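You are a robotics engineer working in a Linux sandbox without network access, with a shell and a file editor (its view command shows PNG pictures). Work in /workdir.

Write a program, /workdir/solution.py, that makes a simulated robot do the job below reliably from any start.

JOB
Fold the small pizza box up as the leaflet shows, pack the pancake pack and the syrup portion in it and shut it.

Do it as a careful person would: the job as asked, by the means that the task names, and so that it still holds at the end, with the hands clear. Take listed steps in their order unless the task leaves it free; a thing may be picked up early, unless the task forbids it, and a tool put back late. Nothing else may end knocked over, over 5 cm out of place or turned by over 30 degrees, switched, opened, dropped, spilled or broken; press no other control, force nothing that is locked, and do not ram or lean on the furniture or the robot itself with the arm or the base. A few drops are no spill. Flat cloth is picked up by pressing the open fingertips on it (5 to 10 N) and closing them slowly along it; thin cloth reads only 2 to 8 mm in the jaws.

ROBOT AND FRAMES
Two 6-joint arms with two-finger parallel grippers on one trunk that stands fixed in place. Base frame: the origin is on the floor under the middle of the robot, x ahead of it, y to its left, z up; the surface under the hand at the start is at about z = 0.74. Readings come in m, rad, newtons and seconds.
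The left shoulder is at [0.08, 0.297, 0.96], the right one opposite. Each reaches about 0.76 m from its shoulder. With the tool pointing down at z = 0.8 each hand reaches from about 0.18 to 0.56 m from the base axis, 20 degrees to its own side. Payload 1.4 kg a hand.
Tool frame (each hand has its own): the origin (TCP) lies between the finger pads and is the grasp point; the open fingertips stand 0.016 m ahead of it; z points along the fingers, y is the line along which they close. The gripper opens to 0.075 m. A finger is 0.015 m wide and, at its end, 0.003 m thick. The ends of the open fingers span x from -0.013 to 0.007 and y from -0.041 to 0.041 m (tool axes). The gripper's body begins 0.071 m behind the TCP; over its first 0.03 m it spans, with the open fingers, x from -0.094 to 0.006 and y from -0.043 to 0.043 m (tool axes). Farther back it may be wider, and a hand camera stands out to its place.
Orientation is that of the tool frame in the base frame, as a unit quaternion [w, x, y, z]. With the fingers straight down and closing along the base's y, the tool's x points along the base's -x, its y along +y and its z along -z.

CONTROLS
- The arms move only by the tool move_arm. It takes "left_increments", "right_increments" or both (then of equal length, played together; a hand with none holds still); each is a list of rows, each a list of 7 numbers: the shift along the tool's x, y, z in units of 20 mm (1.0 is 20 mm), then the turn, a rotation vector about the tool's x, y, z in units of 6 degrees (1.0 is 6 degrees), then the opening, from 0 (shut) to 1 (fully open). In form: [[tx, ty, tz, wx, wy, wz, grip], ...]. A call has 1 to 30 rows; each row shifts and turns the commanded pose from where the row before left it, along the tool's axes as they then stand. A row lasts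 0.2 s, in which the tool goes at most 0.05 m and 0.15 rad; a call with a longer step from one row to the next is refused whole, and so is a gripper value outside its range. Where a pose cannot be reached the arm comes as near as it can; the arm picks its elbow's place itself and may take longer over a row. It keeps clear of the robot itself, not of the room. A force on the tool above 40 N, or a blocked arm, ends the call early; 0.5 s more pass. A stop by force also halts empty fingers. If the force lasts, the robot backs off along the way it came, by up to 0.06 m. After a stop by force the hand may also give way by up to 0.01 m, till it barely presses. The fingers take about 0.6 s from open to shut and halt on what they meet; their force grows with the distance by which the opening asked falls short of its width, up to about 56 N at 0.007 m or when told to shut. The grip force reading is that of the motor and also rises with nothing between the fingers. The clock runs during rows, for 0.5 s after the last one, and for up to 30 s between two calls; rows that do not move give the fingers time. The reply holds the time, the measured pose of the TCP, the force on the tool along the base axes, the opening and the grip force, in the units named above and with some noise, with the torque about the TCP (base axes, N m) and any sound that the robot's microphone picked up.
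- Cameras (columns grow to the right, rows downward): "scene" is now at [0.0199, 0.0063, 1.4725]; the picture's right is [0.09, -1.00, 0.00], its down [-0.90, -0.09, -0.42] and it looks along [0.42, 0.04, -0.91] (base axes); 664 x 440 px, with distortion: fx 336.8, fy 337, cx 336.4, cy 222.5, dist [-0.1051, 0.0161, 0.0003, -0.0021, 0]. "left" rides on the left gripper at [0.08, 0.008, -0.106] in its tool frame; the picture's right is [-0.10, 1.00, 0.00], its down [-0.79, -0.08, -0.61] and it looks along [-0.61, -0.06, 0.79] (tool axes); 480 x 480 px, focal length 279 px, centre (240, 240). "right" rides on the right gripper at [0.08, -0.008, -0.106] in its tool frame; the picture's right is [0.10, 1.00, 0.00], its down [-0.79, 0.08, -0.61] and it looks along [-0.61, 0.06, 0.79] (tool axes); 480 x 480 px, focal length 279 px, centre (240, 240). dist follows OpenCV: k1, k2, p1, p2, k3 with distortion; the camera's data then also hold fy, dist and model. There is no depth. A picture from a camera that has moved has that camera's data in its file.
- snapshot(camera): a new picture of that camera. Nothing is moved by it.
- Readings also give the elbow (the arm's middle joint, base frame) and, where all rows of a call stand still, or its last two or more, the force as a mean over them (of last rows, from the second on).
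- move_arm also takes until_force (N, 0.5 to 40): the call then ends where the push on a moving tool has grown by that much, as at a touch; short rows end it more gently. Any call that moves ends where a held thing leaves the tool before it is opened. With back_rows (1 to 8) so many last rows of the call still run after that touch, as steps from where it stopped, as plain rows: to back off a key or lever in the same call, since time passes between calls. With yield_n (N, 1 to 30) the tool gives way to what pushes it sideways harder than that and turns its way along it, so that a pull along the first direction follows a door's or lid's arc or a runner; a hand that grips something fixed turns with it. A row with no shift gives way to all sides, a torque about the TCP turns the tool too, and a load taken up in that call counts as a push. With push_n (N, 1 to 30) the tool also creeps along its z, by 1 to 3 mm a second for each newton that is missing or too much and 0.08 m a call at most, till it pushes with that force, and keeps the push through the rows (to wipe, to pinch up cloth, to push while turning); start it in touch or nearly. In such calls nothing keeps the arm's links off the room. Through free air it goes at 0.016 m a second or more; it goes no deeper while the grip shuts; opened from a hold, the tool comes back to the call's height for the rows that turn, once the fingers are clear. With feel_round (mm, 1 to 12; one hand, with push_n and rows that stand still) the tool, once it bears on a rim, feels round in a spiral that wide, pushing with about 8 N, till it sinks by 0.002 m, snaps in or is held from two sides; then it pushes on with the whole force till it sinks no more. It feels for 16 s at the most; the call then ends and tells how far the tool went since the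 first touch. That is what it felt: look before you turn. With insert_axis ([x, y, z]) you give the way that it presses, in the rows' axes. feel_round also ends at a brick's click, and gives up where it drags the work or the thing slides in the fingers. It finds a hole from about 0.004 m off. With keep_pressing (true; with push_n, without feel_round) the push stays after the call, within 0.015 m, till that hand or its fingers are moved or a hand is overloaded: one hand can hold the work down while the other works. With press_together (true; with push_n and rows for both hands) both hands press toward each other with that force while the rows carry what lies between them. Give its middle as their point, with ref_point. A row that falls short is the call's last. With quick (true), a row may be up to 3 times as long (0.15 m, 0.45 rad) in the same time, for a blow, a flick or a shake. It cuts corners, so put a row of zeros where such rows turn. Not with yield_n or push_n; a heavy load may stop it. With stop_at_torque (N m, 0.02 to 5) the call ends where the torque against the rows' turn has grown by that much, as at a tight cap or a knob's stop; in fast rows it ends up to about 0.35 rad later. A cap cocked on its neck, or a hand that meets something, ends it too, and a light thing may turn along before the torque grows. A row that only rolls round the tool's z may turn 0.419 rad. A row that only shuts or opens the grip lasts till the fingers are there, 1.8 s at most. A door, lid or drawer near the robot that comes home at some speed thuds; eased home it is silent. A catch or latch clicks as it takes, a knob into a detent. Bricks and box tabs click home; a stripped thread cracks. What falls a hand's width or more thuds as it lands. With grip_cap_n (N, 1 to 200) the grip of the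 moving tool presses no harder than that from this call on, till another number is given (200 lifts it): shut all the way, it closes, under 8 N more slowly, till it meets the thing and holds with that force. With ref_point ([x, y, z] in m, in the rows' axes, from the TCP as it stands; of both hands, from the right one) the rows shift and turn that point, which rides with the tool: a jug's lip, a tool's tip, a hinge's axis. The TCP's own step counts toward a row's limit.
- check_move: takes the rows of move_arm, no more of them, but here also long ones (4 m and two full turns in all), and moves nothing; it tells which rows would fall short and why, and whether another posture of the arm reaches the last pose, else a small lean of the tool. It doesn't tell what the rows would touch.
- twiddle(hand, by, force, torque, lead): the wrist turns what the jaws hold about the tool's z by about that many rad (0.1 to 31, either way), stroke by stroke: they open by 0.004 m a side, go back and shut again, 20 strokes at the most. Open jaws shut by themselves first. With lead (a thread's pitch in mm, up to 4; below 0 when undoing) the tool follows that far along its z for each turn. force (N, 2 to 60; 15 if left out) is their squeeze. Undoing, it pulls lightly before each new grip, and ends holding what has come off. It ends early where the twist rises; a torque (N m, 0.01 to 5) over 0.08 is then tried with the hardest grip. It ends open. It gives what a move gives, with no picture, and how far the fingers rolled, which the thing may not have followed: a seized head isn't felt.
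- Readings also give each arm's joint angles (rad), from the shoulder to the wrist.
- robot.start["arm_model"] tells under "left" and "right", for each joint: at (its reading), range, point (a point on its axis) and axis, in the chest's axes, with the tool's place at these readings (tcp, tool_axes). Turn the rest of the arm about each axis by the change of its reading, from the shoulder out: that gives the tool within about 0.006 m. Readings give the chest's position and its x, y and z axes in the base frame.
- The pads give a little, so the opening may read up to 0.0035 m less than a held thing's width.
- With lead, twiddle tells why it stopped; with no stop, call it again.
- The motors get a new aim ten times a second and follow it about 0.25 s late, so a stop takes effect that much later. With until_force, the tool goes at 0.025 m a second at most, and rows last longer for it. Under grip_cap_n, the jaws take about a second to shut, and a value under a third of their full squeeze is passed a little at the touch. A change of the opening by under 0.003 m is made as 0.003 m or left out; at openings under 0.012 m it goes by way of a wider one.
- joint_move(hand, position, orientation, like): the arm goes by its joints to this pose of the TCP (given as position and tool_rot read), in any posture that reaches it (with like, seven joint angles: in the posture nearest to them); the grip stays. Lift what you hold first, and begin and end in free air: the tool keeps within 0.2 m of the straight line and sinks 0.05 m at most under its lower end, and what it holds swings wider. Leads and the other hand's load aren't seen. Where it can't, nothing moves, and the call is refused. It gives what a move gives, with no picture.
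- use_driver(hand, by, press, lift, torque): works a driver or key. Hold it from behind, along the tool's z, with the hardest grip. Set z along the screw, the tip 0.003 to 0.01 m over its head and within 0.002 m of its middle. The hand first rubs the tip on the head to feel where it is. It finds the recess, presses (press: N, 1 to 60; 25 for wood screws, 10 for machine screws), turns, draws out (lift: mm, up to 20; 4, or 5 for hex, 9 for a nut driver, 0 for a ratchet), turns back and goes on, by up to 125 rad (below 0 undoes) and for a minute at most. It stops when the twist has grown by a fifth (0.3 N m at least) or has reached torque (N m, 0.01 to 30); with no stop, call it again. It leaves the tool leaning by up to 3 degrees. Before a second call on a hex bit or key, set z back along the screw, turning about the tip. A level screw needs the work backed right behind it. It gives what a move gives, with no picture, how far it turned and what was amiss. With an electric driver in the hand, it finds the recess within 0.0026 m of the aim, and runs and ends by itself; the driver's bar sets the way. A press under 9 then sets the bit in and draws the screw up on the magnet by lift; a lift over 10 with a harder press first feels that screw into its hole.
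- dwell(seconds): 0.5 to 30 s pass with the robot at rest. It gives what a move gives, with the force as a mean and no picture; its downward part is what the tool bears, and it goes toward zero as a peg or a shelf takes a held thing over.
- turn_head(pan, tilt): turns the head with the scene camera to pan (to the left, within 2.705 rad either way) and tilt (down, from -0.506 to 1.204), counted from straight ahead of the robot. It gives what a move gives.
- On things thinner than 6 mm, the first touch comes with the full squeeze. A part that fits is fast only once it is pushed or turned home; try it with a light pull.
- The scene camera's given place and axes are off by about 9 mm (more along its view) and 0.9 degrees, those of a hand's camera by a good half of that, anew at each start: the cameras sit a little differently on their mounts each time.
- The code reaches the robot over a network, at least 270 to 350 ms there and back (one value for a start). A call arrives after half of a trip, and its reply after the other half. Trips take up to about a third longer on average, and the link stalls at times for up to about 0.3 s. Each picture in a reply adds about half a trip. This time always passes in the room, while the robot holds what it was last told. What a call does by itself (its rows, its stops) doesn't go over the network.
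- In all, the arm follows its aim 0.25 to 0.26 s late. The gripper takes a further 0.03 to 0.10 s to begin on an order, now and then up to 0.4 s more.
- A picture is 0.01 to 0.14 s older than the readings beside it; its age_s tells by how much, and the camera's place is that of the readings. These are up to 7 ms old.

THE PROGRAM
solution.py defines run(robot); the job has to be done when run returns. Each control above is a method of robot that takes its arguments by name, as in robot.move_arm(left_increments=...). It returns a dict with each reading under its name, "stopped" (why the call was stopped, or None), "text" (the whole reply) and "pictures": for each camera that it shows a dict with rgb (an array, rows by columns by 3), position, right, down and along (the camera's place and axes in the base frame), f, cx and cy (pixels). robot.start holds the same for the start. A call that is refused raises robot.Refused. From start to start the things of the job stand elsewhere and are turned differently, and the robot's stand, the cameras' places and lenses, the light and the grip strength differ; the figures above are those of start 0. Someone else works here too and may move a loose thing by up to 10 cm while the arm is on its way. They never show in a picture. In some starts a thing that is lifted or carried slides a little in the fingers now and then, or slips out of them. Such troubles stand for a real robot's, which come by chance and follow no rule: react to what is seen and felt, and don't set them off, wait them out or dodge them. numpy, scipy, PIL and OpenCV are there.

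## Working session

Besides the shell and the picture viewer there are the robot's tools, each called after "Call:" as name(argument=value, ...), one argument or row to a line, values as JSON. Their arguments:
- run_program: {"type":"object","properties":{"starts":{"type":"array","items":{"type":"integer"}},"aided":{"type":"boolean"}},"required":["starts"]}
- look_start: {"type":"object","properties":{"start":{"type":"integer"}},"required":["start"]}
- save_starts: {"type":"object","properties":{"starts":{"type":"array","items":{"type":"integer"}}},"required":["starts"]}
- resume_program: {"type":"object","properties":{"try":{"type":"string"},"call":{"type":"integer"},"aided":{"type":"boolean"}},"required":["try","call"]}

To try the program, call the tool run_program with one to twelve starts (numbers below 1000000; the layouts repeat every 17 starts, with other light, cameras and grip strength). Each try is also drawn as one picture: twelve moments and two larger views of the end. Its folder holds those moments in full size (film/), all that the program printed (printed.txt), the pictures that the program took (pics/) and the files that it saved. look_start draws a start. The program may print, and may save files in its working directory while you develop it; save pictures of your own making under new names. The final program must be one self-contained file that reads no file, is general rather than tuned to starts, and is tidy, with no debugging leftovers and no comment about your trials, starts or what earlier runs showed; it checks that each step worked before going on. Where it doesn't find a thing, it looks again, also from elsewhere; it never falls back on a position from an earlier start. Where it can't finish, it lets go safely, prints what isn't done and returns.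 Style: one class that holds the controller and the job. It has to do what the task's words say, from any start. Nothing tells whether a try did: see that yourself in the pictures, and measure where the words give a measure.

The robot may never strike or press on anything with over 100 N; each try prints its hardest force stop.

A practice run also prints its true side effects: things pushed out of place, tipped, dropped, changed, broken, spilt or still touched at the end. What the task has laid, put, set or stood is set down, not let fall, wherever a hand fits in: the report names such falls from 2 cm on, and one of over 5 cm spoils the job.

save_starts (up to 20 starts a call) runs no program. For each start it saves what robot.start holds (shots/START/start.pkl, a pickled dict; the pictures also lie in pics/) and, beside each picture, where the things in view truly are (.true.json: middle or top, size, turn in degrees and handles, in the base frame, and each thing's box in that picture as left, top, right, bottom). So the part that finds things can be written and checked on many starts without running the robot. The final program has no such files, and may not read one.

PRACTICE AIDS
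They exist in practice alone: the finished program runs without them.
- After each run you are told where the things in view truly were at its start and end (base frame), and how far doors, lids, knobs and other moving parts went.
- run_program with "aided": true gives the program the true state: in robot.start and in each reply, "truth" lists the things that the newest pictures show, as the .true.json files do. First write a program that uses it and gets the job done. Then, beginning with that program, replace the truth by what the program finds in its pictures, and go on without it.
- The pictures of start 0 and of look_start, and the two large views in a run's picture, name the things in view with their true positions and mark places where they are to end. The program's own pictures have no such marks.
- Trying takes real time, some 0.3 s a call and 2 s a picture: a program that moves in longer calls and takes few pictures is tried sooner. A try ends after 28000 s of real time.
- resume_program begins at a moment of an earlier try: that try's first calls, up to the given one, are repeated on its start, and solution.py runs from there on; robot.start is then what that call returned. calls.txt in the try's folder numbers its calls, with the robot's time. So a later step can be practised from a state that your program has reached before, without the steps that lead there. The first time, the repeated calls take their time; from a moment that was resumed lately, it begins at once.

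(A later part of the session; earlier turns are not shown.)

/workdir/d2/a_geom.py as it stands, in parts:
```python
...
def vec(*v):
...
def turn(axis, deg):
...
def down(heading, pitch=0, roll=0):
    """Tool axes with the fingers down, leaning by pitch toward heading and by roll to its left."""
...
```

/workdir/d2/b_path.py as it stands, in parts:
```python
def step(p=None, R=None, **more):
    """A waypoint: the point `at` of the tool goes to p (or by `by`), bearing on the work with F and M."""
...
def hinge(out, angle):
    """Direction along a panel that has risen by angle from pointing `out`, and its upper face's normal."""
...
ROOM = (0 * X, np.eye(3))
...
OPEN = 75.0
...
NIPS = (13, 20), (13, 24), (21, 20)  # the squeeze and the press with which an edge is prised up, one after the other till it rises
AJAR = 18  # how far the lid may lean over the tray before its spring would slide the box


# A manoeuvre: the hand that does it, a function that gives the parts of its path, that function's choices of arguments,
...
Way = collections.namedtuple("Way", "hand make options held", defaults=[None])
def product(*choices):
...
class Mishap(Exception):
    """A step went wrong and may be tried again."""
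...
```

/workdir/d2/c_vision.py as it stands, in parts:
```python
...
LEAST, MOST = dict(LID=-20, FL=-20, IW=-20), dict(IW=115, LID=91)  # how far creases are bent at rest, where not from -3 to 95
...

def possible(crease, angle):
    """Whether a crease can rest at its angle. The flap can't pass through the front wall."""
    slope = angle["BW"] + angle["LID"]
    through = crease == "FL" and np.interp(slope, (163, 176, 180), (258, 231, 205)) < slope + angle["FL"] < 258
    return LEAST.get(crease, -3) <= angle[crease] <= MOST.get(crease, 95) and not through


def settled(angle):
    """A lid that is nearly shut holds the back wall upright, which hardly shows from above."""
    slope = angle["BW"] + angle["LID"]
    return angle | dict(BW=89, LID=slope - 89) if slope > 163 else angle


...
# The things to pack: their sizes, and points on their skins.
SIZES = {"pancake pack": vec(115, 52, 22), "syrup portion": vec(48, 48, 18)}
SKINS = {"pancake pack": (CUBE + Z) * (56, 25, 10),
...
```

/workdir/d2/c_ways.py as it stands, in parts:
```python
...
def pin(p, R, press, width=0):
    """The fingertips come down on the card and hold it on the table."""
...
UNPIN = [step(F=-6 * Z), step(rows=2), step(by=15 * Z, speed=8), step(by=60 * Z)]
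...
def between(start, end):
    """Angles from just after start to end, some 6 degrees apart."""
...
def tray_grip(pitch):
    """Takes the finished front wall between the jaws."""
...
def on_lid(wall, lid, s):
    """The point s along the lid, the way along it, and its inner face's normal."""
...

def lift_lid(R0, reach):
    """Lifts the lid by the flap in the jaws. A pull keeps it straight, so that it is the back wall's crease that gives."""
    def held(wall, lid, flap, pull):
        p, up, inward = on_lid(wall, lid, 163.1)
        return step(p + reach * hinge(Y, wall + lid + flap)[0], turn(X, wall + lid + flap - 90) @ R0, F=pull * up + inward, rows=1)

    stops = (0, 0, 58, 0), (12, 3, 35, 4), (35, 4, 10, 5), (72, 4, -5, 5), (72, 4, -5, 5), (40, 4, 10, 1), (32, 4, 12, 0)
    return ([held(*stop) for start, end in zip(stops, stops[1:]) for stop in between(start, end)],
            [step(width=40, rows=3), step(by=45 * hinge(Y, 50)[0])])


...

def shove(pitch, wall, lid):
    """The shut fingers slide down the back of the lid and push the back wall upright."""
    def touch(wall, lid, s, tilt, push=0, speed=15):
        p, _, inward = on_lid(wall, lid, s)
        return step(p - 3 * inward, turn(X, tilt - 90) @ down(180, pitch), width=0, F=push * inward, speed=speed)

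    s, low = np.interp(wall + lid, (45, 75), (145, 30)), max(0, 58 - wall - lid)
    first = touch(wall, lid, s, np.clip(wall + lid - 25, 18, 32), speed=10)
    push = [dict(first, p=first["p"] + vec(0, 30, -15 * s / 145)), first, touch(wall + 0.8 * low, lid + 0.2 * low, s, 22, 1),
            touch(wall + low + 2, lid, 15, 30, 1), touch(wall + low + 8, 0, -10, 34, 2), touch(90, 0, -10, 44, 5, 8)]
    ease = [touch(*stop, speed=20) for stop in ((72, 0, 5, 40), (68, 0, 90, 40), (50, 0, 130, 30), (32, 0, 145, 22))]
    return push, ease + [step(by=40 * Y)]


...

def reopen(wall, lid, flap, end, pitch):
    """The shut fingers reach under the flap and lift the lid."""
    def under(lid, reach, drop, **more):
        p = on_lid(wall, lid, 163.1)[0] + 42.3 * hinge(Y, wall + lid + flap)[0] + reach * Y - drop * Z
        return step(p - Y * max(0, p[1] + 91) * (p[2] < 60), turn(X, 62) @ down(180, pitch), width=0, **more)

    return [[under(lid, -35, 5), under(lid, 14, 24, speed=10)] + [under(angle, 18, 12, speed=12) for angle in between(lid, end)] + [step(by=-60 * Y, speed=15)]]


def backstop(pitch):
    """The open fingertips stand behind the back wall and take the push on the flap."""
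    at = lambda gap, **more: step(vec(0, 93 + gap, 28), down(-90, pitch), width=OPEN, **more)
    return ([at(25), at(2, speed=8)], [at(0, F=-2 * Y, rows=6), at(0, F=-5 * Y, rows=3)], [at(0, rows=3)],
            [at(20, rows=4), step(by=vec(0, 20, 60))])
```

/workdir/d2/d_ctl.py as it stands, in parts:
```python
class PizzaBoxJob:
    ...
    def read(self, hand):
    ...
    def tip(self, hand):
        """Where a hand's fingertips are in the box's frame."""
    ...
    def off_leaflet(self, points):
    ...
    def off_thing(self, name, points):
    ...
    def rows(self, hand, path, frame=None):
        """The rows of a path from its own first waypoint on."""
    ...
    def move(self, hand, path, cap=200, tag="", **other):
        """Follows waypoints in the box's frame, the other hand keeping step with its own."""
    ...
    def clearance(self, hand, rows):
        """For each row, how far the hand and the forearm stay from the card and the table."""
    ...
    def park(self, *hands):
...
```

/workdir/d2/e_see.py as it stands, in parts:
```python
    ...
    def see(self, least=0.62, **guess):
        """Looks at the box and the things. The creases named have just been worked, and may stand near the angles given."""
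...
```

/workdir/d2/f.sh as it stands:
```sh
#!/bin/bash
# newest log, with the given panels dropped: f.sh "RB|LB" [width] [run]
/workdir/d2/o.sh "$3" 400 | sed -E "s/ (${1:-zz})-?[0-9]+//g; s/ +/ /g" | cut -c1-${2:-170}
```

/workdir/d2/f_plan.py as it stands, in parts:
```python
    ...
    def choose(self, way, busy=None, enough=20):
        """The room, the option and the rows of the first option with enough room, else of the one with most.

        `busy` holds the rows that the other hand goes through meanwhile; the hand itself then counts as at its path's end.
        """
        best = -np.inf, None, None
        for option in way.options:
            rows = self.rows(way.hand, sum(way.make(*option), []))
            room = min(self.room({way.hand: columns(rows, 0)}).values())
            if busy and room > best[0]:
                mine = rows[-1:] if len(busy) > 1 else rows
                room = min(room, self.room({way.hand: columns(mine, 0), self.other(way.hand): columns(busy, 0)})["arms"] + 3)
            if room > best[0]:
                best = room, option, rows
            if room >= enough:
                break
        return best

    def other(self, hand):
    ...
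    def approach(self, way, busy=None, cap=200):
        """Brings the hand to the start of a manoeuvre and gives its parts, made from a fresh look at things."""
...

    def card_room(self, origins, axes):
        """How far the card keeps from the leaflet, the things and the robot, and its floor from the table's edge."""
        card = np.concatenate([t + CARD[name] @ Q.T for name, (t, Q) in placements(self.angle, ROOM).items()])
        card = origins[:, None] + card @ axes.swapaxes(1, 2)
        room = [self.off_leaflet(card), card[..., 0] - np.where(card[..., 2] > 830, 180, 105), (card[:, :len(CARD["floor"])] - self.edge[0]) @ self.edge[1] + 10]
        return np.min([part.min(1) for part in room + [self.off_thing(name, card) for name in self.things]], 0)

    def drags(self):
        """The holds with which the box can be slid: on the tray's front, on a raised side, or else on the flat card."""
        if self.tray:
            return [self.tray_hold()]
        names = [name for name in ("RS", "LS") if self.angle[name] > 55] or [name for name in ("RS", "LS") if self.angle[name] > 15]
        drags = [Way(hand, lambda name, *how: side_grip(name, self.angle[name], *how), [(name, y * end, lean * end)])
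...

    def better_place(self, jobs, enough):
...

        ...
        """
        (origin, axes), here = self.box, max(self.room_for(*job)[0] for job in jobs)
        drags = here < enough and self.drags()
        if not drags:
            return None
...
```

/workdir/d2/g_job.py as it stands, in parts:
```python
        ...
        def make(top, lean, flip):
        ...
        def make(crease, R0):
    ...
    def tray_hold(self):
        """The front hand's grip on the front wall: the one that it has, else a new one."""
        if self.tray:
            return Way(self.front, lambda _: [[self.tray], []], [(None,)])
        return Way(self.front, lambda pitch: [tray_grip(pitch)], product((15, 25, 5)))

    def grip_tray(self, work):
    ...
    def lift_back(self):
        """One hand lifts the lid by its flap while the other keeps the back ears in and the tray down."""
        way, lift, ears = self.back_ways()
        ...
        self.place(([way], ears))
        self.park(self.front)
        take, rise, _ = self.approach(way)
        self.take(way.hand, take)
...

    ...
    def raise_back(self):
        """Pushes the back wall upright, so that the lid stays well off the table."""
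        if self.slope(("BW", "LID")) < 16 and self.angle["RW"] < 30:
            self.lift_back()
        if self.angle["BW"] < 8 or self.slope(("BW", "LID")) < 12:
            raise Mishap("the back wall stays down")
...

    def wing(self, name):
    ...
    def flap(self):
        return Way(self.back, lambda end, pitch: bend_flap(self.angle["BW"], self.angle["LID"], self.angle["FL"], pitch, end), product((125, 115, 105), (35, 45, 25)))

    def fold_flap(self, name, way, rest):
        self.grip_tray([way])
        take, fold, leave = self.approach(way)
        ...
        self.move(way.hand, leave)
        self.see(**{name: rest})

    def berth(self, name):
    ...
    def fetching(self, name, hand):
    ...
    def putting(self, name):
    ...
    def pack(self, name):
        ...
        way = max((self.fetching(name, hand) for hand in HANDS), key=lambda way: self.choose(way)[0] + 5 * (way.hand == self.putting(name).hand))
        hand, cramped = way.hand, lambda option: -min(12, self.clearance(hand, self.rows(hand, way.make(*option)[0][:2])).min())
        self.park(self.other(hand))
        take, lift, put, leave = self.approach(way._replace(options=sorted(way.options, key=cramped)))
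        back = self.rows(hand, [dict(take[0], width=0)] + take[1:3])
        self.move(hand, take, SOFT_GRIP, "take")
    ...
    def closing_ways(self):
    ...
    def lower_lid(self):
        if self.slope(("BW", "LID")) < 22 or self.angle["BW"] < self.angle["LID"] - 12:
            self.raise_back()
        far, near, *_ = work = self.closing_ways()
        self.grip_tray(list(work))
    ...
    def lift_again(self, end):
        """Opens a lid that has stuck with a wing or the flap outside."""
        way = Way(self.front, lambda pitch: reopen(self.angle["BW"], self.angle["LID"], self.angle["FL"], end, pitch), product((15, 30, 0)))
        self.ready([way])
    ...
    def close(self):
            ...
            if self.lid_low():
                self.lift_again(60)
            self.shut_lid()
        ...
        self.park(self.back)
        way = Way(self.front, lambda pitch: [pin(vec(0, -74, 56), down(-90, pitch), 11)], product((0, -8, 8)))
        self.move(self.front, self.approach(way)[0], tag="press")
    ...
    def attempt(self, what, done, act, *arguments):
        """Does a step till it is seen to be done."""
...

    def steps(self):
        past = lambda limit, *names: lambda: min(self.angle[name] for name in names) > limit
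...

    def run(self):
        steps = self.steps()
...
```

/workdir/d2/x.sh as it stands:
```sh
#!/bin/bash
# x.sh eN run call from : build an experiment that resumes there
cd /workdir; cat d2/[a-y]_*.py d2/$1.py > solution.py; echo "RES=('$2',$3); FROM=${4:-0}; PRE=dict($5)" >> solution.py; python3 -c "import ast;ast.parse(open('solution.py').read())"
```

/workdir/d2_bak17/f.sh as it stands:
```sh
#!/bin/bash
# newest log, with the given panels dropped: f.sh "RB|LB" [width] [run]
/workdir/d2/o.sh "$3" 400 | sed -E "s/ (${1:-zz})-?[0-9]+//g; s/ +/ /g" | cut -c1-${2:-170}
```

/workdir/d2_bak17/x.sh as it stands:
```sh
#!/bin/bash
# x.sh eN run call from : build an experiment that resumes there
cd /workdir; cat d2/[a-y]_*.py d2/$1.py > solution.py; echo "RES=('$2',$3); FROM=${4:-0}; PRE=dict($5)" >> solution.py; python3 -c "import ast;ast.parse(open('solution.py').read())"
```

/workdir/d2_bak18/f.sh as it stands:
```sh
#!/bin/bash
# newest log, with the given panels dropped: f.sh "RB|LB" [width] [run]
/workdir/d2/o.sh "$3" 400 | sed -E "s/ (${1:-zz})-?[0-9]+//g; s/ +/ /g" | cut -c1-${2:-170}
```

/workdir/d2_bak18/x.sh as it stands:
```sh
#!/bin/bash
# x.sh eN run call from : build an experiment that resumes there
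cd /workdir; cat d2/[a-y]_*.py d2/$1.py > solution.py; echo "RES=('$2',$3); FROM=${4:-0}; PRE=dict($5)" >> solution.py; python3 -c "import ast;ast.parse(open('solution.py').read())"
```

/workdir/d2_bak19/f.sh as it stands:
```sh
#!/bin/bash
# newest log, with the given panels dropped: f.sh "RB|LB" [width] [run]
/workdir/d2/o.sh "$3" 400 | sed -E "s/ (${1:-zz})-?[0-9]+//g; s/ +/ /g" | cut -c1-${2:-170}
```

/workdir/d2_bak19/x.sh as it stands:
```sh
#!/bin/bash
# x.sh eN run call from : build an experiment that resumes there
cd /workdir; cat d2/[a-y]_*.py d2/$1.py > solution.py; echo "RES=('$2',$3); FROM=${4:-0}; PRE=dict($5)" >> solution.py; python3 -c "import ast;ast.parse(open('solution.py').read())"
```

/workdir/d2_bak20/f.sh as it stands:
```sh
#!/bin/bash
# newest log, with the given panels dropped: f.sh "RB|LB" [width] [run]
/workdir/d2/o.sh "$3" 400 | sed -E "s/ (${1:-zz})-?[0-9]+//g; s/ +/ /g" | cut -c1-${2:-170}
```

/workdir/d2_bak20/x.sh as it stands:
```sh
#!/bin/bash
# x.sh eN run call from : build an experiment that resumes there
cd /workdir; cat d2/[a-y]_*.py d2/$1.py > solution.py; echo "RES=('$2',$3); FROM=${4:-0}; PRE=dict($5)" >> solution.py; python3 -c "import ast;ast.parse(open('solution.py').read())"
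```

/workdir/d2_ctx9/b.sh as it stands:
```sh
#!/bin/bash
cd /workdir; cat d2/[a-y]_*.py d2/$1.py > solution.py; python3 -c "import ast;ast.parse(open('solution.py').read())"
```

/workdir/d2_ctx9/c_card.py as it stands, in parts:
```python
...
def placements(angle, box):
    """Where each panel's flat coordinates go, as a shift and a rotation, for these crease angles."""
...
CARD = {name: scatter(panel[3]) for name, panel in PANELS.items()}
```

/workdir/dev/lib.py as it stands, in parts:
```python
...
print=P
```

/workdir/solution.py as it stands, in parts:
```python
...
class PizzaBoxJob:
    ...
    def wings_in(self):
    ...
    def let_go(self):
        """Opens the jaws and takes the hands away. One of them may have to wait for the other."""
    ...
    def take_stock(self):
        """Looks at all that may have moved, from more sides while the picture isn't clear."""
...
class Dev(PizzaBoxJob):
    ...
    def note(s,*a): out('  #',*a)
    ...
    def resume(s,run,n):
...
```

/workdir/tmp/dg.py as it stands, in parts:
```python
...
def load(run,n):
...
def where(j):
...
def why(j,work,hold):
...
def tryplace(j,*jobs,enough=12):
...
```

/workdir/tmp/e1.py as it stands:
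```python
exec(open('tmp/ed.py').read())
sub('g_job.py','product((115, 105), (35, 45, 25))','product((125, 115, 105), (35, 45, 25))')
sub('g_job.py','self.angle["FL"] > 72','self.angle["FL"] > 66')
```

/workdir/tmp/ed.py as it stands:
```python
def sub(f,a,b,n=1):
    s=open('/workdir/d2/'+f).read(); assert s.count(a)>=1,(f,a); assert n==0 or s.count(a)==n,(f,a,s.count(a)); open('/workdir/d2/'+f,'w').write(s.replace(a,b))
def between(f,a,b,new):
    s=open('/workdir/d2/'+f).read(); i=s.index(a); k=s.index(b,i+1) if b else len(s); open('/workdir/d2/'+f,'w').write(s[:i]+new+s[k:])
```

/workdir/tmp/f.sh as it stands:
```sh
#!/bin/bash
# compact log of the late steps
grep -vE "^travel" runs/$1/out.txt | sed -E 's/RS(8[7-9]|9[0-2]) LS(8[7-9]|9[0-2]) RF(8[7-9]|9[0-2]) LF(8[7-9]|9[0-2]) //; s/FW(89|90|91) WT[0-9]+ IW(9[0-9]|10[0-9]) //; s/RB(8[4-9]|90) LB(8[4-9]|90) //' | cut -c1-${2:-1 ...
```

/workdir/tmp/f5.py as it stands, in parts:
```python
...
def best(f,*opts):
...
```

```bash
cd /workdir; cat > tmp/e.py <<'E'
exec(open('tmp/ed.py').read())
between('c_ways.py','def lift_lid(','def shove(','''def on_flap(wall, lid, flap, R0, reach=22, **more):
    """The fingertips on the flap, pointing at its crease."""
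    return step(on_lid(wall, lid, 163.1)[0] + reach * hinge(Y, wall + lid + flap)[0], turn(X, wall + lid + flap - 90) @ R0, **more)


def swing_lid(R0, reach, *stops):
    """Takes the lid through some angles by the flap in the jaws. A pull keeps it straight, so that the back wall's crease gives."""
    def held(wall, lid, flap, pull):
        _, up, inward = on_lid(wall, lid, 0)
        return on_flap(wall, lid, flap, R0, reach, F=pull * up + inward, rows=1)

    return ([held(*stop) for start, end in zip(stops, stops[1:]) for stop in between(start, end)],
            [step(width=40, rows=3), step(by=45 * hinge(Y, sum(stops[-1][:3]))[0])])


def lift_lid(R0, reach):
    return swing_lid(R0, reach, (0, 0, 58, 0), (12, 3, 35, 4), (35, 4, 10, 5), (72, 4, -5, 5), (72, 4, -5, 5), (40, 4, 10, 1), (32, 4, 12, 0))


def take_flap(wall, lid, flap, R0):
    width = np.interp(wall + lid, (0, 10), (28, 44))
    return [on_flap(wall, lid, flap, R0, 67, width=width), on_flap(wall, lid, flap, R0, speed=15), step(width=0, rows=4)]


def straighten(wall, lid, flap, R0):
    """Lays a bent lid out flat, which takes the set out of its crease, and lifts it again."""
    stops = (wall, lid, flap, 0), (12, 3, 50, 4), (3, -3, 50, 5), (3, -3, 50, 5), (35, 2, 35, 5), (72, 3, 30, 5), (72, 3, 30, 5), (32, 4, 40, 0)
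    return take_flap(wall, lid, flap, R0), *swing_lid(R0, 22, *stops)


def bend_flap(wall, lid, start, R0, end):
    """Takes the flap by its tip and folds it, lowering the lid as the hand tilts."""
    fold = [on_flap(wall, lid, angle, R0, M=X * min(130, 5 * (angle - start)), rows=1) for angle in between(start, end)] + [step(M=130 * X, rows=3)]
    fold += [on_flap(low, lid, angle, R0, rows=1) for low, angle in between((wall, end), (wall - 5, 0.6 * end))]
    return take_flap(wall, lid, start, R0), fold, [step(width=30, rows=3), on_flap(wall - 5, lid, 0.6 * end, R0, 67, speed=20)]


''')
between('c_ways.py','def reopen(','def backstop(','''def reopen(wall, lid, flap, end, pitch):
    """One finger reaches under the flap and lifts the lid. The other one keeps it from flying up, and then gives way slowly."""
    def under(lid, reach, drop, width, **more):
        Q = turn(X, np.clip(wall + lid - 110, 40, 66))
        p = on_lid(wall, lid, 163.1)[0] + 42.3 * hinge(Y, wall + lid + flap)[0] - Q @ vec(0, drop, reach)
        return step(p - Y * max(0, p[1] + 91) * (p[2] < 60), Q @ down(180, pitch), width=width, at=Y * width / 2, **more)

    span = 15 + 45 * np.sin(np.radians(flap))
    lift = [under(angle, 20, 2, span if angle > 55 else OPEN, speed=10) for angle in between(lid, end)]
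    ease = [under(end, 20, 2, width, rows=1) for width in np.linspace(lift[-1]["width"], OPEN, 7)]
    return [[under(lid, -25, 10, OPEN), under(lid, 20, 10, OPEN, speed=10), under(lid, 20, 4, span + 4, rows=4), *lift, *ease,
             step(by=-20 * Y, speed=4), step(by=-40 * Y, speed=15)]]


''')
sub('g_job.py','''        if self.slope(("BW", "LID")) < 16 and self.angle["RW"] < 30:
            self.lift_back()
''','''        if self.angle["RW"] < 30 and self.slope(("BW", "LID")) < 16:
            self.lift_back()
        elif self.angle["LID"] > LID_SET or self.angle["BW"] < 8 or self.slope(("BW", "LID")) < 12:
            self.work_lid(Way(self.back, lambda pitch: straighten(*self.lid_angles(), down(180, pitch)), product((20, 30, 10))), BW=26, LID=10, FL=40)
''')
sub('g_job.py','''        return Way(self.back, lambda end, pitch: bend_flap(self.angle["BW"], self.angle["LID"], self.angle["FL"], pitch, end), product((125, 115, 105), (35, 45, 25)))

    def fold_flap(self, name, way, rest):
''','''        return Way(self.back, lambda end, pitch: bend_flap(*self.lid_angles(), down(180, pitch), end), product((125, 115, 105), (35, 45, 25)))

    def lid_angles(self):
        return [self.angle[name] for name in ("BW", "LID", "FL")]

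    def work_lid(self, way, **guess):
        """The back hand takes a part of the lid and bends it while the front hand holds the tray."""
''')
sub('g_job.py','''        self.see(**{name: rest})
''','''        self.see(**guess)
''')
sub('g_job.py','''        if self.slope(("BW", "LID")) < 22 or self.angle["BW"] < self.angle["LID"] - 12:
            self.raise_back()
''','''        if self.slope(("BW", "LID")) < 20 or self.angle["LID"] > LID_SET:
            for task in self.lid_steps():
                self.attempt(*task)
''')
sub('g_job.py','reopen(self.angle["BW"], self.angle["LID"], self.angle["FL"], end, pitch)','reopen(*self.lid_angles(), end, pitch)')
sub('g_job.py','self.lift_again(60)','self.lift_again(63)')
between('g_job.py','    def steps(self):','    def run(self):','''    def past(self, limit, *names):
        return lambda: min(self.angle[name] for name in names) > limit

    def lid_steps(self):
        return [("raising the back wall", lambda: self.slope(("BW", "LID")) > 32 and self.angle["BW"] > 28 and self.angle["LID"] < LID_SET, self.raise_back),
                ("folding the first wing", self.past(55, "RW"), lambda: self.work_lid(self.wing("RW"), RW=72)),
                ("folding the second wing", self.past(55, "LW"), lambda: self.work_lid(self.wing("LW"), LW=72)),
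                ("folding the flap", self.past(45, "FL"), lambda: self.work_lid(self.flap(), FL=60))]

    def steps(self):
        return [("finding the things", lambda: self.calibrated, self.prepare),
                ("folding the first side up", lambda: max(self.angle["RS"], self.angle["LS"]) > 60, self.fold_side),
                ("folding the second side up", self.past(60, "RS", "LS"), self.fold_side),
                ("folding the front ears in", self.past(62, "RF", "LF"), self.fold_ears, ["RF", "LF"]),
                ("folding the back ears in", self.past(62, "RB", "LB"), self.fold_ears, ["RB", "LB"]),
                ("locking the front wall", lambda: self.locked, self.lock_front),
                ("keeping the back ears in", self.past(50, "RB", "LB"), self.fold_ears, ["RB", "LB"]),
                *self.lid_steps(),
                *[("packing the " + name, lambda name=name: name in self.packed, self.pack, name) for name in SIZES],
                ("shutting the lid", lambda: self.shut, self.close)]

''')
sub('b_path.py','''would slide the box
''','''would slide the box
LID_SET = 26  # with more of a set than this in the lid's crease, a push from behind no longer raises the back wall
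''')
# fetch clearance
sub('g_job.py','''        hand, cramped = way.hand, lambda option: -min(12, self.clearance(hand, self.rows(hand, way.make(*option)[0][:2])).min())
        self.park(self.other(hand))
        take, lift, put, leave = self.approach(way._replace(options=sorted(way.options, key=cramped)))
''','''        hand = way.hand
        self.park(self.other(hand))
        take, lift, put, leave = self.approach(way)
''')
sub('f_plan.py','''            if busy and room > best[0]:
''','''            if self.wanted and room > best[0]:
                room = min(room, self.clearance(way.hand, rows[:3]).min() + 4)
            if busy and room > best[0]:
''')
between('f_plan.py','    def card_room(','    def drags(','''    def card_room(self, origins, axes):
        """How far the card keeps from the leaflet, the robot and the space over the things, and its floor from the table's edge."""
        card = np.concatenate([t + CARD[name] @ Q.T for name, (t, Q) in placements(self.angle, ROOM).items()])
        card, height = origins[:, None] + card @ axes.swapaxes(1, 2), card[:, 2]
        room = [self.off_leaflet(card), card[..., 0] - np.where(card[..., 2] > 830, 180, 105), (card[:, :len(CARD["floor"])] - self.edge[0]) @ self.edge[1] + 10]
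        room += [self.off_thing(name, card - height[:, None] * Z) - np.maximum(height - 50, 0) / 3 for name in self.things]
        return np.min([part.min(1) for part in room], 0)

''')
sub('f_plan.py','''        drags = here < enough and self.drags()
''','''        if self.tray:
            here = min(here, self.card_room(origin[None], axes[None])[0] + 5)
        drags = here < enough and self.drags()
''')
between('g_job.py','        way = Way(self.front, lambda pitch: [pin(vec(0, -74, 56)','        self.park(self.front)\n        self.see(0.8','''        way = Way(self.front, lambda pitch, roll, heading: [pin(vec(0, -74, 56), down(heading, pitch, roll), 11)], product((0, -8, 8), (0, 20, -20), (-90, 90)))
        if self.choose(way)[0] > -10:
            self.move(self.front, self.approach(way)[0], tag="press")
            if self.tip(self.front)[2] > 59:
                raise Mishap("the lid won't go home")
            self.move(self.front, [step(F=-20 * Z)], tag="press")
            self.move(self.front, UNPIN)
''')
between('c_vision.py','def possible(','def settled(','''def possible(crease, angle):
    """Whether a crease can rest at its angle. The flap can't pass through the front wall, nor a wing through a side."""
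    slope = angle["BW"] + angle["LID"]
    through = (crease == "FL" and np.interp(slope, (163, 176, 180), (258, 231, 205)) < slope + angle["FL"] < 258
               or crease in ("RW", "LW") and slope > 152 and 55 < angle[crease] < 84)
    return LEAST.get(crease, -3) <= angle[crease] <= MOST.get(crease, 95) and not through


''')
E
python3 tmp/e.py; d2/b.sh e1; grep -n "LEAST\|MOST\|SHAPES =" -A1 d2/c_vision.py | head -30
cat > tmp/t1.py <<'E'
exec(open('/workdir/tmp/dg.py').read())
j=load('133_start44',422); name='syrup portion'; j.wanted=name
way=j.fetching(name,'right'); t=time.time(); print(j.choose(way)[:2],time.time()-t, len(j.rows('right',way.make(*way.options[0])[0][:2])))
j=load('133_start44',406); print(where(j),j.card_room(j.box[0][None],j.box[1][None]), j.tray is not None)
tryplace(j,([j.putting(other) for other in j.things] + list(j.closing_ways()), None))
j=load('133_start40',486)
way = Way(j.front, lambda pitch, roll, heading: [pin(vec(0, -74, 56), down(heading, pitch, roll), 11)], product((0, -8, 8), (0, 20, -20), (-90, 90)))
print(why(j,[way],None))
for r,n in (('133_start35',435),('133_start49',446),('133_start34',388),('133_start39',463),('133_start46',432),('133_start48',471),('131_start28',425)):
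    j=load(r,n); way=Way(j.front, lambda pitch: reopen(*j.lid_angles(), 63, pitch), product((15, 30, 0))); print(r,where(j),[round(a) for a in j.lid_angles()],why(j,[way],None))
for r,n in (('133_start35',454),('133_start49',456),('133_start44',439)):
    j=load(r,n); way=Way(j.back, lambda pitch: straighten(*j.lid_angles(), down(180, pitch)), product((20, 30, 10))); print(r,where(j),[round(a) for a in j.lid_angles()],why(j,[way],None))
    j.tray=dict(tray_grip(15)[0],**tray_grip(15)[1],width=0) if 0 else {**tray_grip(15)[0],**tray_grip(15)[1],'width':0}
    tryplace(j,([way],j.tray_hold()))
E
python3 tmp/t1.py
```

```text
87:LEAST, MOST = dict(LID=-20, FL=-20, IW=-20), dict(IW=115, LID=91)  # how far creases are bent at rest, where not from -3 to 95
88-# Shapes that the front wall and the lid may have sprung into.
--
90:FRONT_SHAPES = [dict(FW=42, WT=5, IW=24), dict(FW=46, WT=25, IW=45), dict(FW=50, WT=42, IW=62, RS=77, LS=77, RF=76, LF=76), LOCKED]
91:LID_SHAPES = [dict(BW=wall, LID=lid) for wall, lid in ((12, 8), (30, 8), (12, 35), (32, 30), (52, 30), (30, 60), (55, 55), (40, 88), (80, 30), (87, 52), (89, 86))]
92-LID_SHAPES += [dict(BW=89, LID=lid, FL=flap) for lid, flap in ((80, 58), (85, 44), (88, 20))]
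--
110:    return LEAST.get(crease, -3) <= angle[crease] <= MOST.get(crease, 95) and not through
111-
(np.float64(-1.409905533290523), (-20, 315, 0)) 0.2874579429626465 4
(407,107,174) [-4.] True
   (407,107,174)  | l 88 (0, 0, 90) {} | r -1 (-20, 0, 0) {'joint': -1} | r -7 (29,) {'reach': -7, 'joint': 0, 'table': -6} | l 33 (74,) {} | l 45 (15,) {} | r 57 (36,) {} card -3
 | l 55 (0, 20, 90) {} card 90
133_start35 (378,67,154) [89, 77, 55]  | l 54 (15,) {} card 57
133_start49 (371,124,165) [89, 81, 51]  | l 71 (15,) {} card 64
133_start34 (426,56,161) [89, 77, 58]  | l 54 (15,) {} card 62
133_start39 (456,21,153) [89, 77, 64]  | l 73 (30,) {} card 60
133_start46 (337,154,179) [89, 77, 60]  | l 35 (15,) {} card 45
133_start48 (402,76,161) [89, 78, 57]  | l 65 (15,) {} card 41
131_start28 (376,102,169) [91, 75, 57]  | r 75 (15,) {} card 83
133_start35 (376,65,155) [46, 39, 57]  | r -250 (30,) {'reach': -250, 'joint': -156, 'plate': -34, 'force': -148} card 59
   # place -250 -> -38 cost 4 [-1 -6  7]
   (356,-84,211)  | r 21 (30,) {} | l -38 (None,) {} card 24
133_start49 (370,124,165) [44, 37, 51]  | r -239 (30,) {'reach': -239, 'joint': -125, 'plate': -20, 'force': -117} card 64
   # place -240 -> 20 cost 4 [ 0 -6  5]
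   (370,-25,205)  | r 24 (20,) {} | l 19 (None,) {} card 56
133_start44 (402,154,175) [3, -5, 67]  | r -4 (30,) {'joint': -4, 'force': 2} card 67
   # place -4 -> 20 cost 1 [ 0 -1  1]
   (402,129,183)  | r 35 (30,) {} | l 96 (None,) {} card 71
```

```bash
cd /workdir; cat > tmp/e.py <<'E'
exec(open('tmp/ed.py').read())
sub('f_plan.py','rows[:3]).min() + 4','rows[:4]).min() + 4')
between('c_ways.py','def straighten(','def bend_flap(','''def straighten(wall, lid, flap, R0):
    """Lays a bent lid out flat, which takes the set out of its crease, and lifts it again."""
    slant = np.clip(112 - wall - lid, flap - 32, flap)
    stops = (wall, lid, slant, 0), (12, 3, 50, 4), (3, -3, 50, 5), (3, -3, 50, 5), (35, 2, 35, 5), (72, 3, 30, 5), (72, 3, 30, 5), (32, 4, 40, 0)
    return take_flap(wall, lid, flap, turn(X, slant - flap) @ R0), *swing_lid(R0, 22, *stops)


''')
sub('g_job.py','down(180, pitch)), product((20, 30, 10))), BW=26','down(180, pitch)), product((20, 32, 44))), BW=26')
E
python3 tmp/e.py; d2/b.sh e1
cat > tmp/t1.py <<'E'
exec(open('/workdir/tmp/dg.py').read())
for r,n in (('133_start35',454),('133_start49',456),('133_start44',439),('133_start35',504),('133_start49',489)):
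    j=load(r,n); way=Way(j.back, lambda pitch: straighten(*j.lid_angles(), down(180, pitch)), product((20, 32, 44))); print(r,where(j),[round(a) for a in j.lid_angles()],why(j,[way],None))
    j.tray={**tray_grip(15)[0],**tray_grip(15)[1],'width':0}
    tryplace(j,([way],j.tray_hold()))
E
python3 tmp/t1.py
```

```text
133_start35 (376,65,155) [46, 39, 57]  | r -102 (20,) {'reach': -74, 'joint': -102, 'plate': -20, 'force': -94} card 59
   # place -103 -> 20 cost 2 [ 0 -3  3]
   (376,-9,179)  | r 30 (32,) {} | l 20 (None,) {} card 48
133_start49 (370,124,165) [44, 37, 51]  | r -80 (44,) {'reach': -11, 'joint': -80, 'plate': -20, 'force': -72} card 64
   # place -80 -> 20 cost 2 [ 0 -3  3]
   (370,49,189)  | r 39 (32,) {} | l 48 (None,) {} card 70
133_start44 (402,154,175) [3, -5, 67]  | r 21 (44,) {} card 67
   (402,154,175)  | r 21 (44,) {} | l 68 (None,) {} card 67
133_start35 (368,112,156) [45, 39, 46]  | r -112 (32,) {'reach': -98, 'joint': -112, 'plate': -34, 'force': -96} card 49
   # place -112 -> 20 cost 2 [ 0 -3  4]
   (368,37,188)  | r 36 (32,) {} | l 43 (None,) {} card 53
133_start49 (355,181,171) [47, 39, 39]  | r -141 (44,) {'reach': -141, 'joint': -69, 'plate': -20, 'force': -61} card 56
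   # place -141 -> 20 cost 3 [ 1 -3  4]
   (375,106,203)  | r 32 (32,) {} | l 41 (None,) {} card 60
```

```bash
cd /workdir; cat > d2/e5.py <<'E'
def pickres(j,cands):
    t=j.robot.start['time_s']
    def tt(rc): return [l for l in pickle.load(open('/workdir/runs/%s/log.pkl'%rc[0],'rb')) if l['n']<=rc[1]][-1]['r']['time_s']
    return min(cands,key=lambda rc:abs(tt(rc)-t))
def experiment(j):
    rc=pickres(j,RES); j.resume(*rc); j.note('resumed',rc); j.let_go(); j.take_stock()
    if j.wings_in():
        j.lift_again(63); j.lift_again(20)
    for s in j.steps()[13:]: j.attempt(*s)
E
cat d2/[a-y]_*.py d2/e5.py > solution.py; echo "RES=[('133_start35',435),('133_start49',446),('133_start44',439)]" >> solution.py; python3 -c "import ast;ast.parse(open('solution.py').read())"; for r in 35:435 49:446 44:439; do grep -E "^ *${r#*:}\b" runs/133_start${r%:*}/calls.txt | cut -c1-100; done
```

```text
435 1121.9 s snapshot
446 1130.6 s snapshot
439 1094.5 s snapshot
```

Call:
resume_program(
  try="133_start35",
  call=435,
  aided=true,
)

```text
start 35: the program ran to its end; ended at 1690 s after 113 calls; force stops 0; side effects: none; picture: runs/134_start35/film.png
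truly, at the start (base frame, m): small pizza box middle [0.297, -0.009, 0.741], turned -164.0 degrees; pancake pack middle [0.425, 0.231, 0.751], turned 146.0 degrees; small pizza box inside top [0.297, -0.011, 0.743], turned -164.0 degrees; syrup portion middle [0.314, -0.401, 0.749], turned -133.0 degrees; small pizza box lid middle [0.358, -0.22, 0.741], turned to 0.0 degrees (shut 90.0, open 0.0); small pizza box right lid wing middle [0.266, -0.25, 0.741], turned to 0.0 degrees (shut 90.0, open 0.0); small pizza box back wall middle [0.328, -0.117, 0.741], turned to -0.0 degrees (shut 90.0, open 0.0); small pizza box right back ear middle [0.225, -0.146, 0.741], turned to 0.0 degrees (shut 90.0, open 0.0); small pizza box lid flap middle [0.386, -0.318, 0.741], turned to 0.0 degrees (shut 90.0, open 0.0); small pizza box front wall middle [0.265, 0.099, 0.741], turned to -0.0 degrees (shut 90.0, open 0.0); small pizza box left lid wing middle [0.452, -0.196, 0.741], turned to 0.0 degrees (shut 90.0, open 0.0); small pizza box wall top middle [0.257, 0.126, 0.741], turned to -0.0 degrees (shut 90.0, open 0.0); small pizza box right front ear middle [0.162, 0.069, 0.741], turned to -0.0 degrees (shut 90.0, open 0.0); small pizza box right side middle [0.194, -0.039, 0.741], turned to 0.0 degrees (shut 90.0, open 0.0); small pizza box inner wall middle [0.249, 0.154, 0.741], turned to 0.0 degrees (shut 90.0, open 0.0); small pizza box left back ear middle [0.431, -0.087, 0.741], turned to 0.0 degrees (shut 90.0, open 0.0)
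truly, at the end (base frame, m): small pizza box middle [0.454, -0.014, 0.741], turned 179.0 degrees; pancake pack middle [0.42, -0.025, 0.754], turned 89.0 degrees; small pizza box inside top [0.454, -0.016, 0.743], turned 179.0 degrees; syrup portion middle [0.496, -0.02, 0.752], turned -133.0 degrees; small pizza box lid middle [0.452, -0.149, 0.858], turned to 36.6 degrees (shut 90.0, open 0.0); small pizza box right back ear middle [0.399, -0.098, 0.768], turned to 86.5 degrees (shut 90.0, open 0.0); small pizza box left lid wing middle [0.538, -0.133, 0.864], turned to 63.8 degrees (shut 90.0, open 0.0); small pizza box back wall middle [0.452, -0.119, 0.76], turned to 45.0 degrees (shut 90.0, open 0.0); small pizza box wall top middle [0.455, 0.07, 0.793], turned to 79.8 degrees (shut 90.0, open 0.0)
truly, parts that move: small pizza box lid turns from 90 (shut) to 0 (open) degrees: 0 at the start, -2.3 to 75.2 on the way, 36.6 at the end; small pizza box right lid wing turns from 90 (shut) to 0 (open) degrees: 0 at the start, 0 to 120.6 on the way, 66.4 at the end; small pizza box back wall turns from 90 (shut) to 0 (open) degrees: -0 at the start, -1.7 to 90.5 on the way, 45 at the end; small pizza box right back ear turns from 90 (shut) to 0 (open) degrees: 0 at the start, -3.7 to 145.9 on the way, 86.5 at the end; small pizza box lid flap turns from 90 (shut) to 0 (open) degrees: 0 at the start, -24.7 to 75.2 on the way, 57.3 at the end; small pizza box front wall turns from 90 (shut) to 0 (open) degrees: -0 at the start, -0.1 to 90.5 on the way, 89.5 at the end; small pizza box left lid wing turns from 90 (shut) to 0 (open) degrees: 0 at the start, -0.2 to 111.5 on the way, 63.8 at the end; small pizza box wall top turns from 90 (shut) to 0 (open) degrees: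 -0 at the start, -0.2 to 88.5 on the way, 79.8 at the end
raising the back wall: the box is not as expected
raising the back wall: the box is not as expected
raising the back wall: the box is not as expected
raising the back wall: the box is not as expected
raising the back wall: the box is not as expected
```

```bash
cd /workdir; tmp/f.sh 134_start35 190 | head -50
```

```text
  # resumed ('133_start44', 439)
  tight {'r joints': 4}
   see[447] box[362 65] y154 BW90 LID75 RW87 LW88 FL55 sh0.88 ERR RW+8 FL+36 d[1 -8] y-2.5 MOVED89
   see[450] box[362 65] y154 BW90 LID75 RW87 LW88 FL55 sh0.83 ERR RB-7 RW+8 LW+6 d[2 -7] y-2.3
reopen[453] l[1 -115 121] e[1 1 0] F[-3 -2 0] w75/0 | box[362 65] y154 BW87 LID67 RW87 LW87 FL54  
   see[457] box[362 65] y154 BW87 LID67 RW87 LW87 FL54 sh0.74 ERR RB-7 LID+6 RW+8 LW+6 d[1 -7] y-2.7
reopen[460] l[1 -11 234] e[1 1 0] F[-2 -1 2] w75/0 | box[362 65] y154 BW47 LID38 RW67 LW64 FL54  
   see[464] box[362 65] y154 BW47 LID38 RW67 LW64 FL54 sh0.63 ERR RW-10 LW+19 FL+24 d[2 -8] y-1.6
  # == shutting the lid 464
  # == raising the back wall 464
   see[467] box[362 65] y154 BW47 LID38 RW67 LW64 FL54 sh0.74 ERR RW-11 LW+13 FL+20 d[1 -8] y-1.3
take[468] l[-1 -85 29] e[-1 -2 -1] F[0 0 -1] w9/23 | box[360 65] y152 BW46 LID37 RW66 LW64 FL54  
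  # place -162 -> 3 cost 5 [ 5 -3  4]
slide[469] l[-5 -88 30] e[-5 -5 0] F[-1 2 -2] w9/24 | box[457 -14] y-178 t3 z0.748 BW46 LID37 RW66 LW64 FL54  
   see[473] box[457 -15] y-178 t3 z0.747 BW46 LID37 RW66 LW64 FL54 sh0.73 ERR BW+6 RW-6 d[-1 -8] y-1.8
  # route -6 15
   see[480] box[458 -15] y-178 t3 z0.747 BW54 LID49 RW66 LW64 FL60 sh0.35 ERR lost
  # MISHAP the box is not as expected
  tight {'arms': -3}
  tight {'r joints': -9, 'arms': -3}
   see[488] box[455 -14] y-179 BW46 LID38 RW66 LW64 FL57 sh0.24 ERR lost
  # route -2 16
  tight {'r joints': -9}
   see[491] box[455 -14] y-179 BW46 LID38 RW66 LW64 FL57 sh0.86 ERR LW-7 d[5 -8] y-1.9
   see[496] box[455 -14] y-179 BW46 LID38 RW66 LW64 FL57 sh0.62 ERR lost
  # MISHAP the box is not as expected
   see[501] box[455 -14] y-179 BW46 LID38 RW66 LW64 FL57 sh0.54 ERR lost
   see[503] box[455 -14] y-179 BW46 LID38 RW66 LW64 FL57 sh0.86 ERR LW-7 d[5 -8] y-1.9
   see[508] box[455 -14] y-179 BW46 LID38 RW66 LW64 FL57 sh0.63 ERR LW-6 d[5 -11] y-1.6
take[509] l[0 -85 31] e[0 -2 1] F[-1 0 -1] w10/24 | box[454 -14] y180 BW46 LID37 RW66 LW64 FL57  
   see[516] box[453 -14] y179 t1 z0.742 BW46 LID37 RW66 LW64 FL57 sh0.27 ERR lost
  # MISHAP the box is not as expected
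   see[524] box[454 -14] y179 BW46 LID37 RW66 LW64 FL57 sh0.22 ERR lost
   see[527] box[454 -14] y179 BW45 LID37 RW66 LW64 FL57 sh0.85 ERR LW-8 d[6 -8] y-2.0
   see[532] box[454 -14] y179 BW45 LID37 RW66 LW64 FL57 sh0.60 ERR lost
  # MISHAP the box is not as expected
   see[537] box[454 -14] y179 BW45 LID37 RW66 LW64 FL57 sh0.57 ERR lost
   see[539] box[454 -14] y179 BW45 LID37 RW66 LW64 FL57 sh0.84 ERR LW-8 d[6 -8] y-1.9
   see[544] box[454 -14] y179 BW45 LID37 RW66 LW64 FL57 sh0.61 ERR lost
  # MISHAP the box is not as expected
   see[549] box[454 -14] y179 BW45 LID37 RW66 LW64 FL57 sh0.56 ERR lost
   see[551] box[454 -14] y179 BW45 LID37 RW66 LW64 FL57 sh0.86 ERR LW-8 d[6 -8] y-2.0
UNFINISHED raising the back wall failed again and again
END robot 1685 s, real 777 s, cpu 395 s, calls 551
```

```bash
cd /workdir; cat > d2/e5.py <<'E'
def experiment(j):
    j.resume(*RES); j.let_go(); j.take_stock()
    if j.wings_in():
        j.lift_again(63); j.lift_again(20)
    for s in j.steps()[13:]: j.attempt(*s)
E
d2/x.sh e5 133_start35 435 13; tail -1 solution.py
```

```text
RES=('133_start35',435); FROM=13; PRE=dict()
```

Call:
resume_program(
  try="133_start35",
  call=435,
  aided=true,
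)

```text
start 35: the program ran to its end; ended at 1873 s after 330 calls; force stops 0; side effects: none; picture: runs/135_start35/film.png
truly, at the start (base frame, m): small pizza box middle [0.297, -0.009, 0.741], turned -164.0 degrees; pancake pack middle [0.425, 0.231, 0.751], turned 146.0 degrees; small pizza box inside top [0.297, -0.011, 0.743], turned -164.0 degrees; syrup portion middle [0.314, -0.401, 0.749], turned -133.0 degrees; small pizza box lid middle [0.358, -0.22, 0.741], turned to 0.0 degrees (shut 90.0, open 0.0); small pizza box right lid wing middle [0.266, -0.25, 0.741], turned to 0.0 degrees (shut 90.0, open 0.0); small pizza box back wall middle [0.328, -0.117, 0.741], turned to -0.0 degrees (shut 90.0, open 0.0); small pizza box right back ear middle [0.225, -0.146, 0.741], turned to 0.0 degrees (shut 90.0, open 0.0); small pizza box lid flap middle [0.386, -0.318, 0.741], turned to 0.0 degrees (shut 90.0, open 0.0); small pizza box front wall middle [0.265, 0.099, 0.741], turned to -0.0 degrees (shut 90.0, open 0.0); small pizza box left lid wing middle [0.452, -0.196, 0.741], turned to 0.0 degrees (shut 90.0, open 0.0); small pizza box wall top middle [0.257, 0.126, 0.741], turned to -0.0 degrees (shut 90.0, open 0.0); small pizza box right front ear middle [0.162, 0.069, 0.741], turned to -0.0 degrees (shut 90.0, open 0.0); small pizza box right side middle [0.194, -0.039, 0.741], turned to 0.0 degrees (shut 90.0, open 0.0); small pizza box inner wall middle [0.249, 0.154, 0.741], turned to 0.0 degrees (shut 90.0, open 0.0); small pizza box left back ear middle [0.431, -0.087, 0.741], turned to 0.0 degrees (shut 90.0, open 0.0)
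truly, at the end (base frame, m): small pizza box middle [0.36, 0.14, 0.741], turned 180.0 degrees; small pizza box wall top middle [0.36, 0.223, 0.793], turned to 76.1 degrees (shut 90.0, open 0.0); small pizza box front wall middle [0.36, 0.227, 0.767], turned to 89.6 degrees (shut 90.0, open 0.0); small pizza box inner wall middle [0.36, 0.22, 0.769], turned to 102.9 degrees (shut 90.0, open 0.0); small pizza box right side middle [0.277, 0.141, 0.767], turned to 88.6 degrees (shut 90.0, open 0.0); small pizza box left side middle [0.442, 0.139, 0.767], turned to 88.6 degrees (shut 90.0, open 0.0)
truly, parts that move: small pizza box lid turns from 90 (shut) to 0 (open) degrees: 0 at the start, 0 to 75.2 on the way, 18.9 at the end; small pizza box right lid wing turns from 90 (shut) to 0 (open) degrees: 0 at the start, 0 to 87.3 on the way, 57.1 at the end; small pizza box back wall turns from 90 (shut) to 0 (open) degrees: -0 at the start, -0 to 90.5 on the way, 4.7 at the end; small pizza box right back ear turns from 90 (shut) to 0 (open) degrees: 0 at the start, 0 to 90.1 on the way, 86.5 at the end; small pizza box lid flap turns from 90 (shut) to 0 (open) degrees: 0 at the start, 0 to 75.1 on the way, 46.5 at the end; small pizza box front wall turns from 90 (shut) to 0 (open) degrees: -0 at the start, -0 to 90.3 on the way, 89.6 at the end; small pizza box left lid wing turns from 90 (shut) to 0 (open) degrees: 0 at the start, 0 to 106.5 on the way, 63.7 at the end; small pizza box wall top turns from 90 (shut) to 0 (open) degrees: -0 at the start, -0 to 80.1 on the way, 76.1 at the end
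shutting the lid: the lid has caught
shutting the lid: the lid has caught
shutting the lid: the back wall won't stand
raising the back wall: the back wall stays down
raising the back wall: the back wall stays down
raising the back wall: the back wall stays down
raising the back wall: the back wall stays down
raising the back wall: the back wall stays down
```

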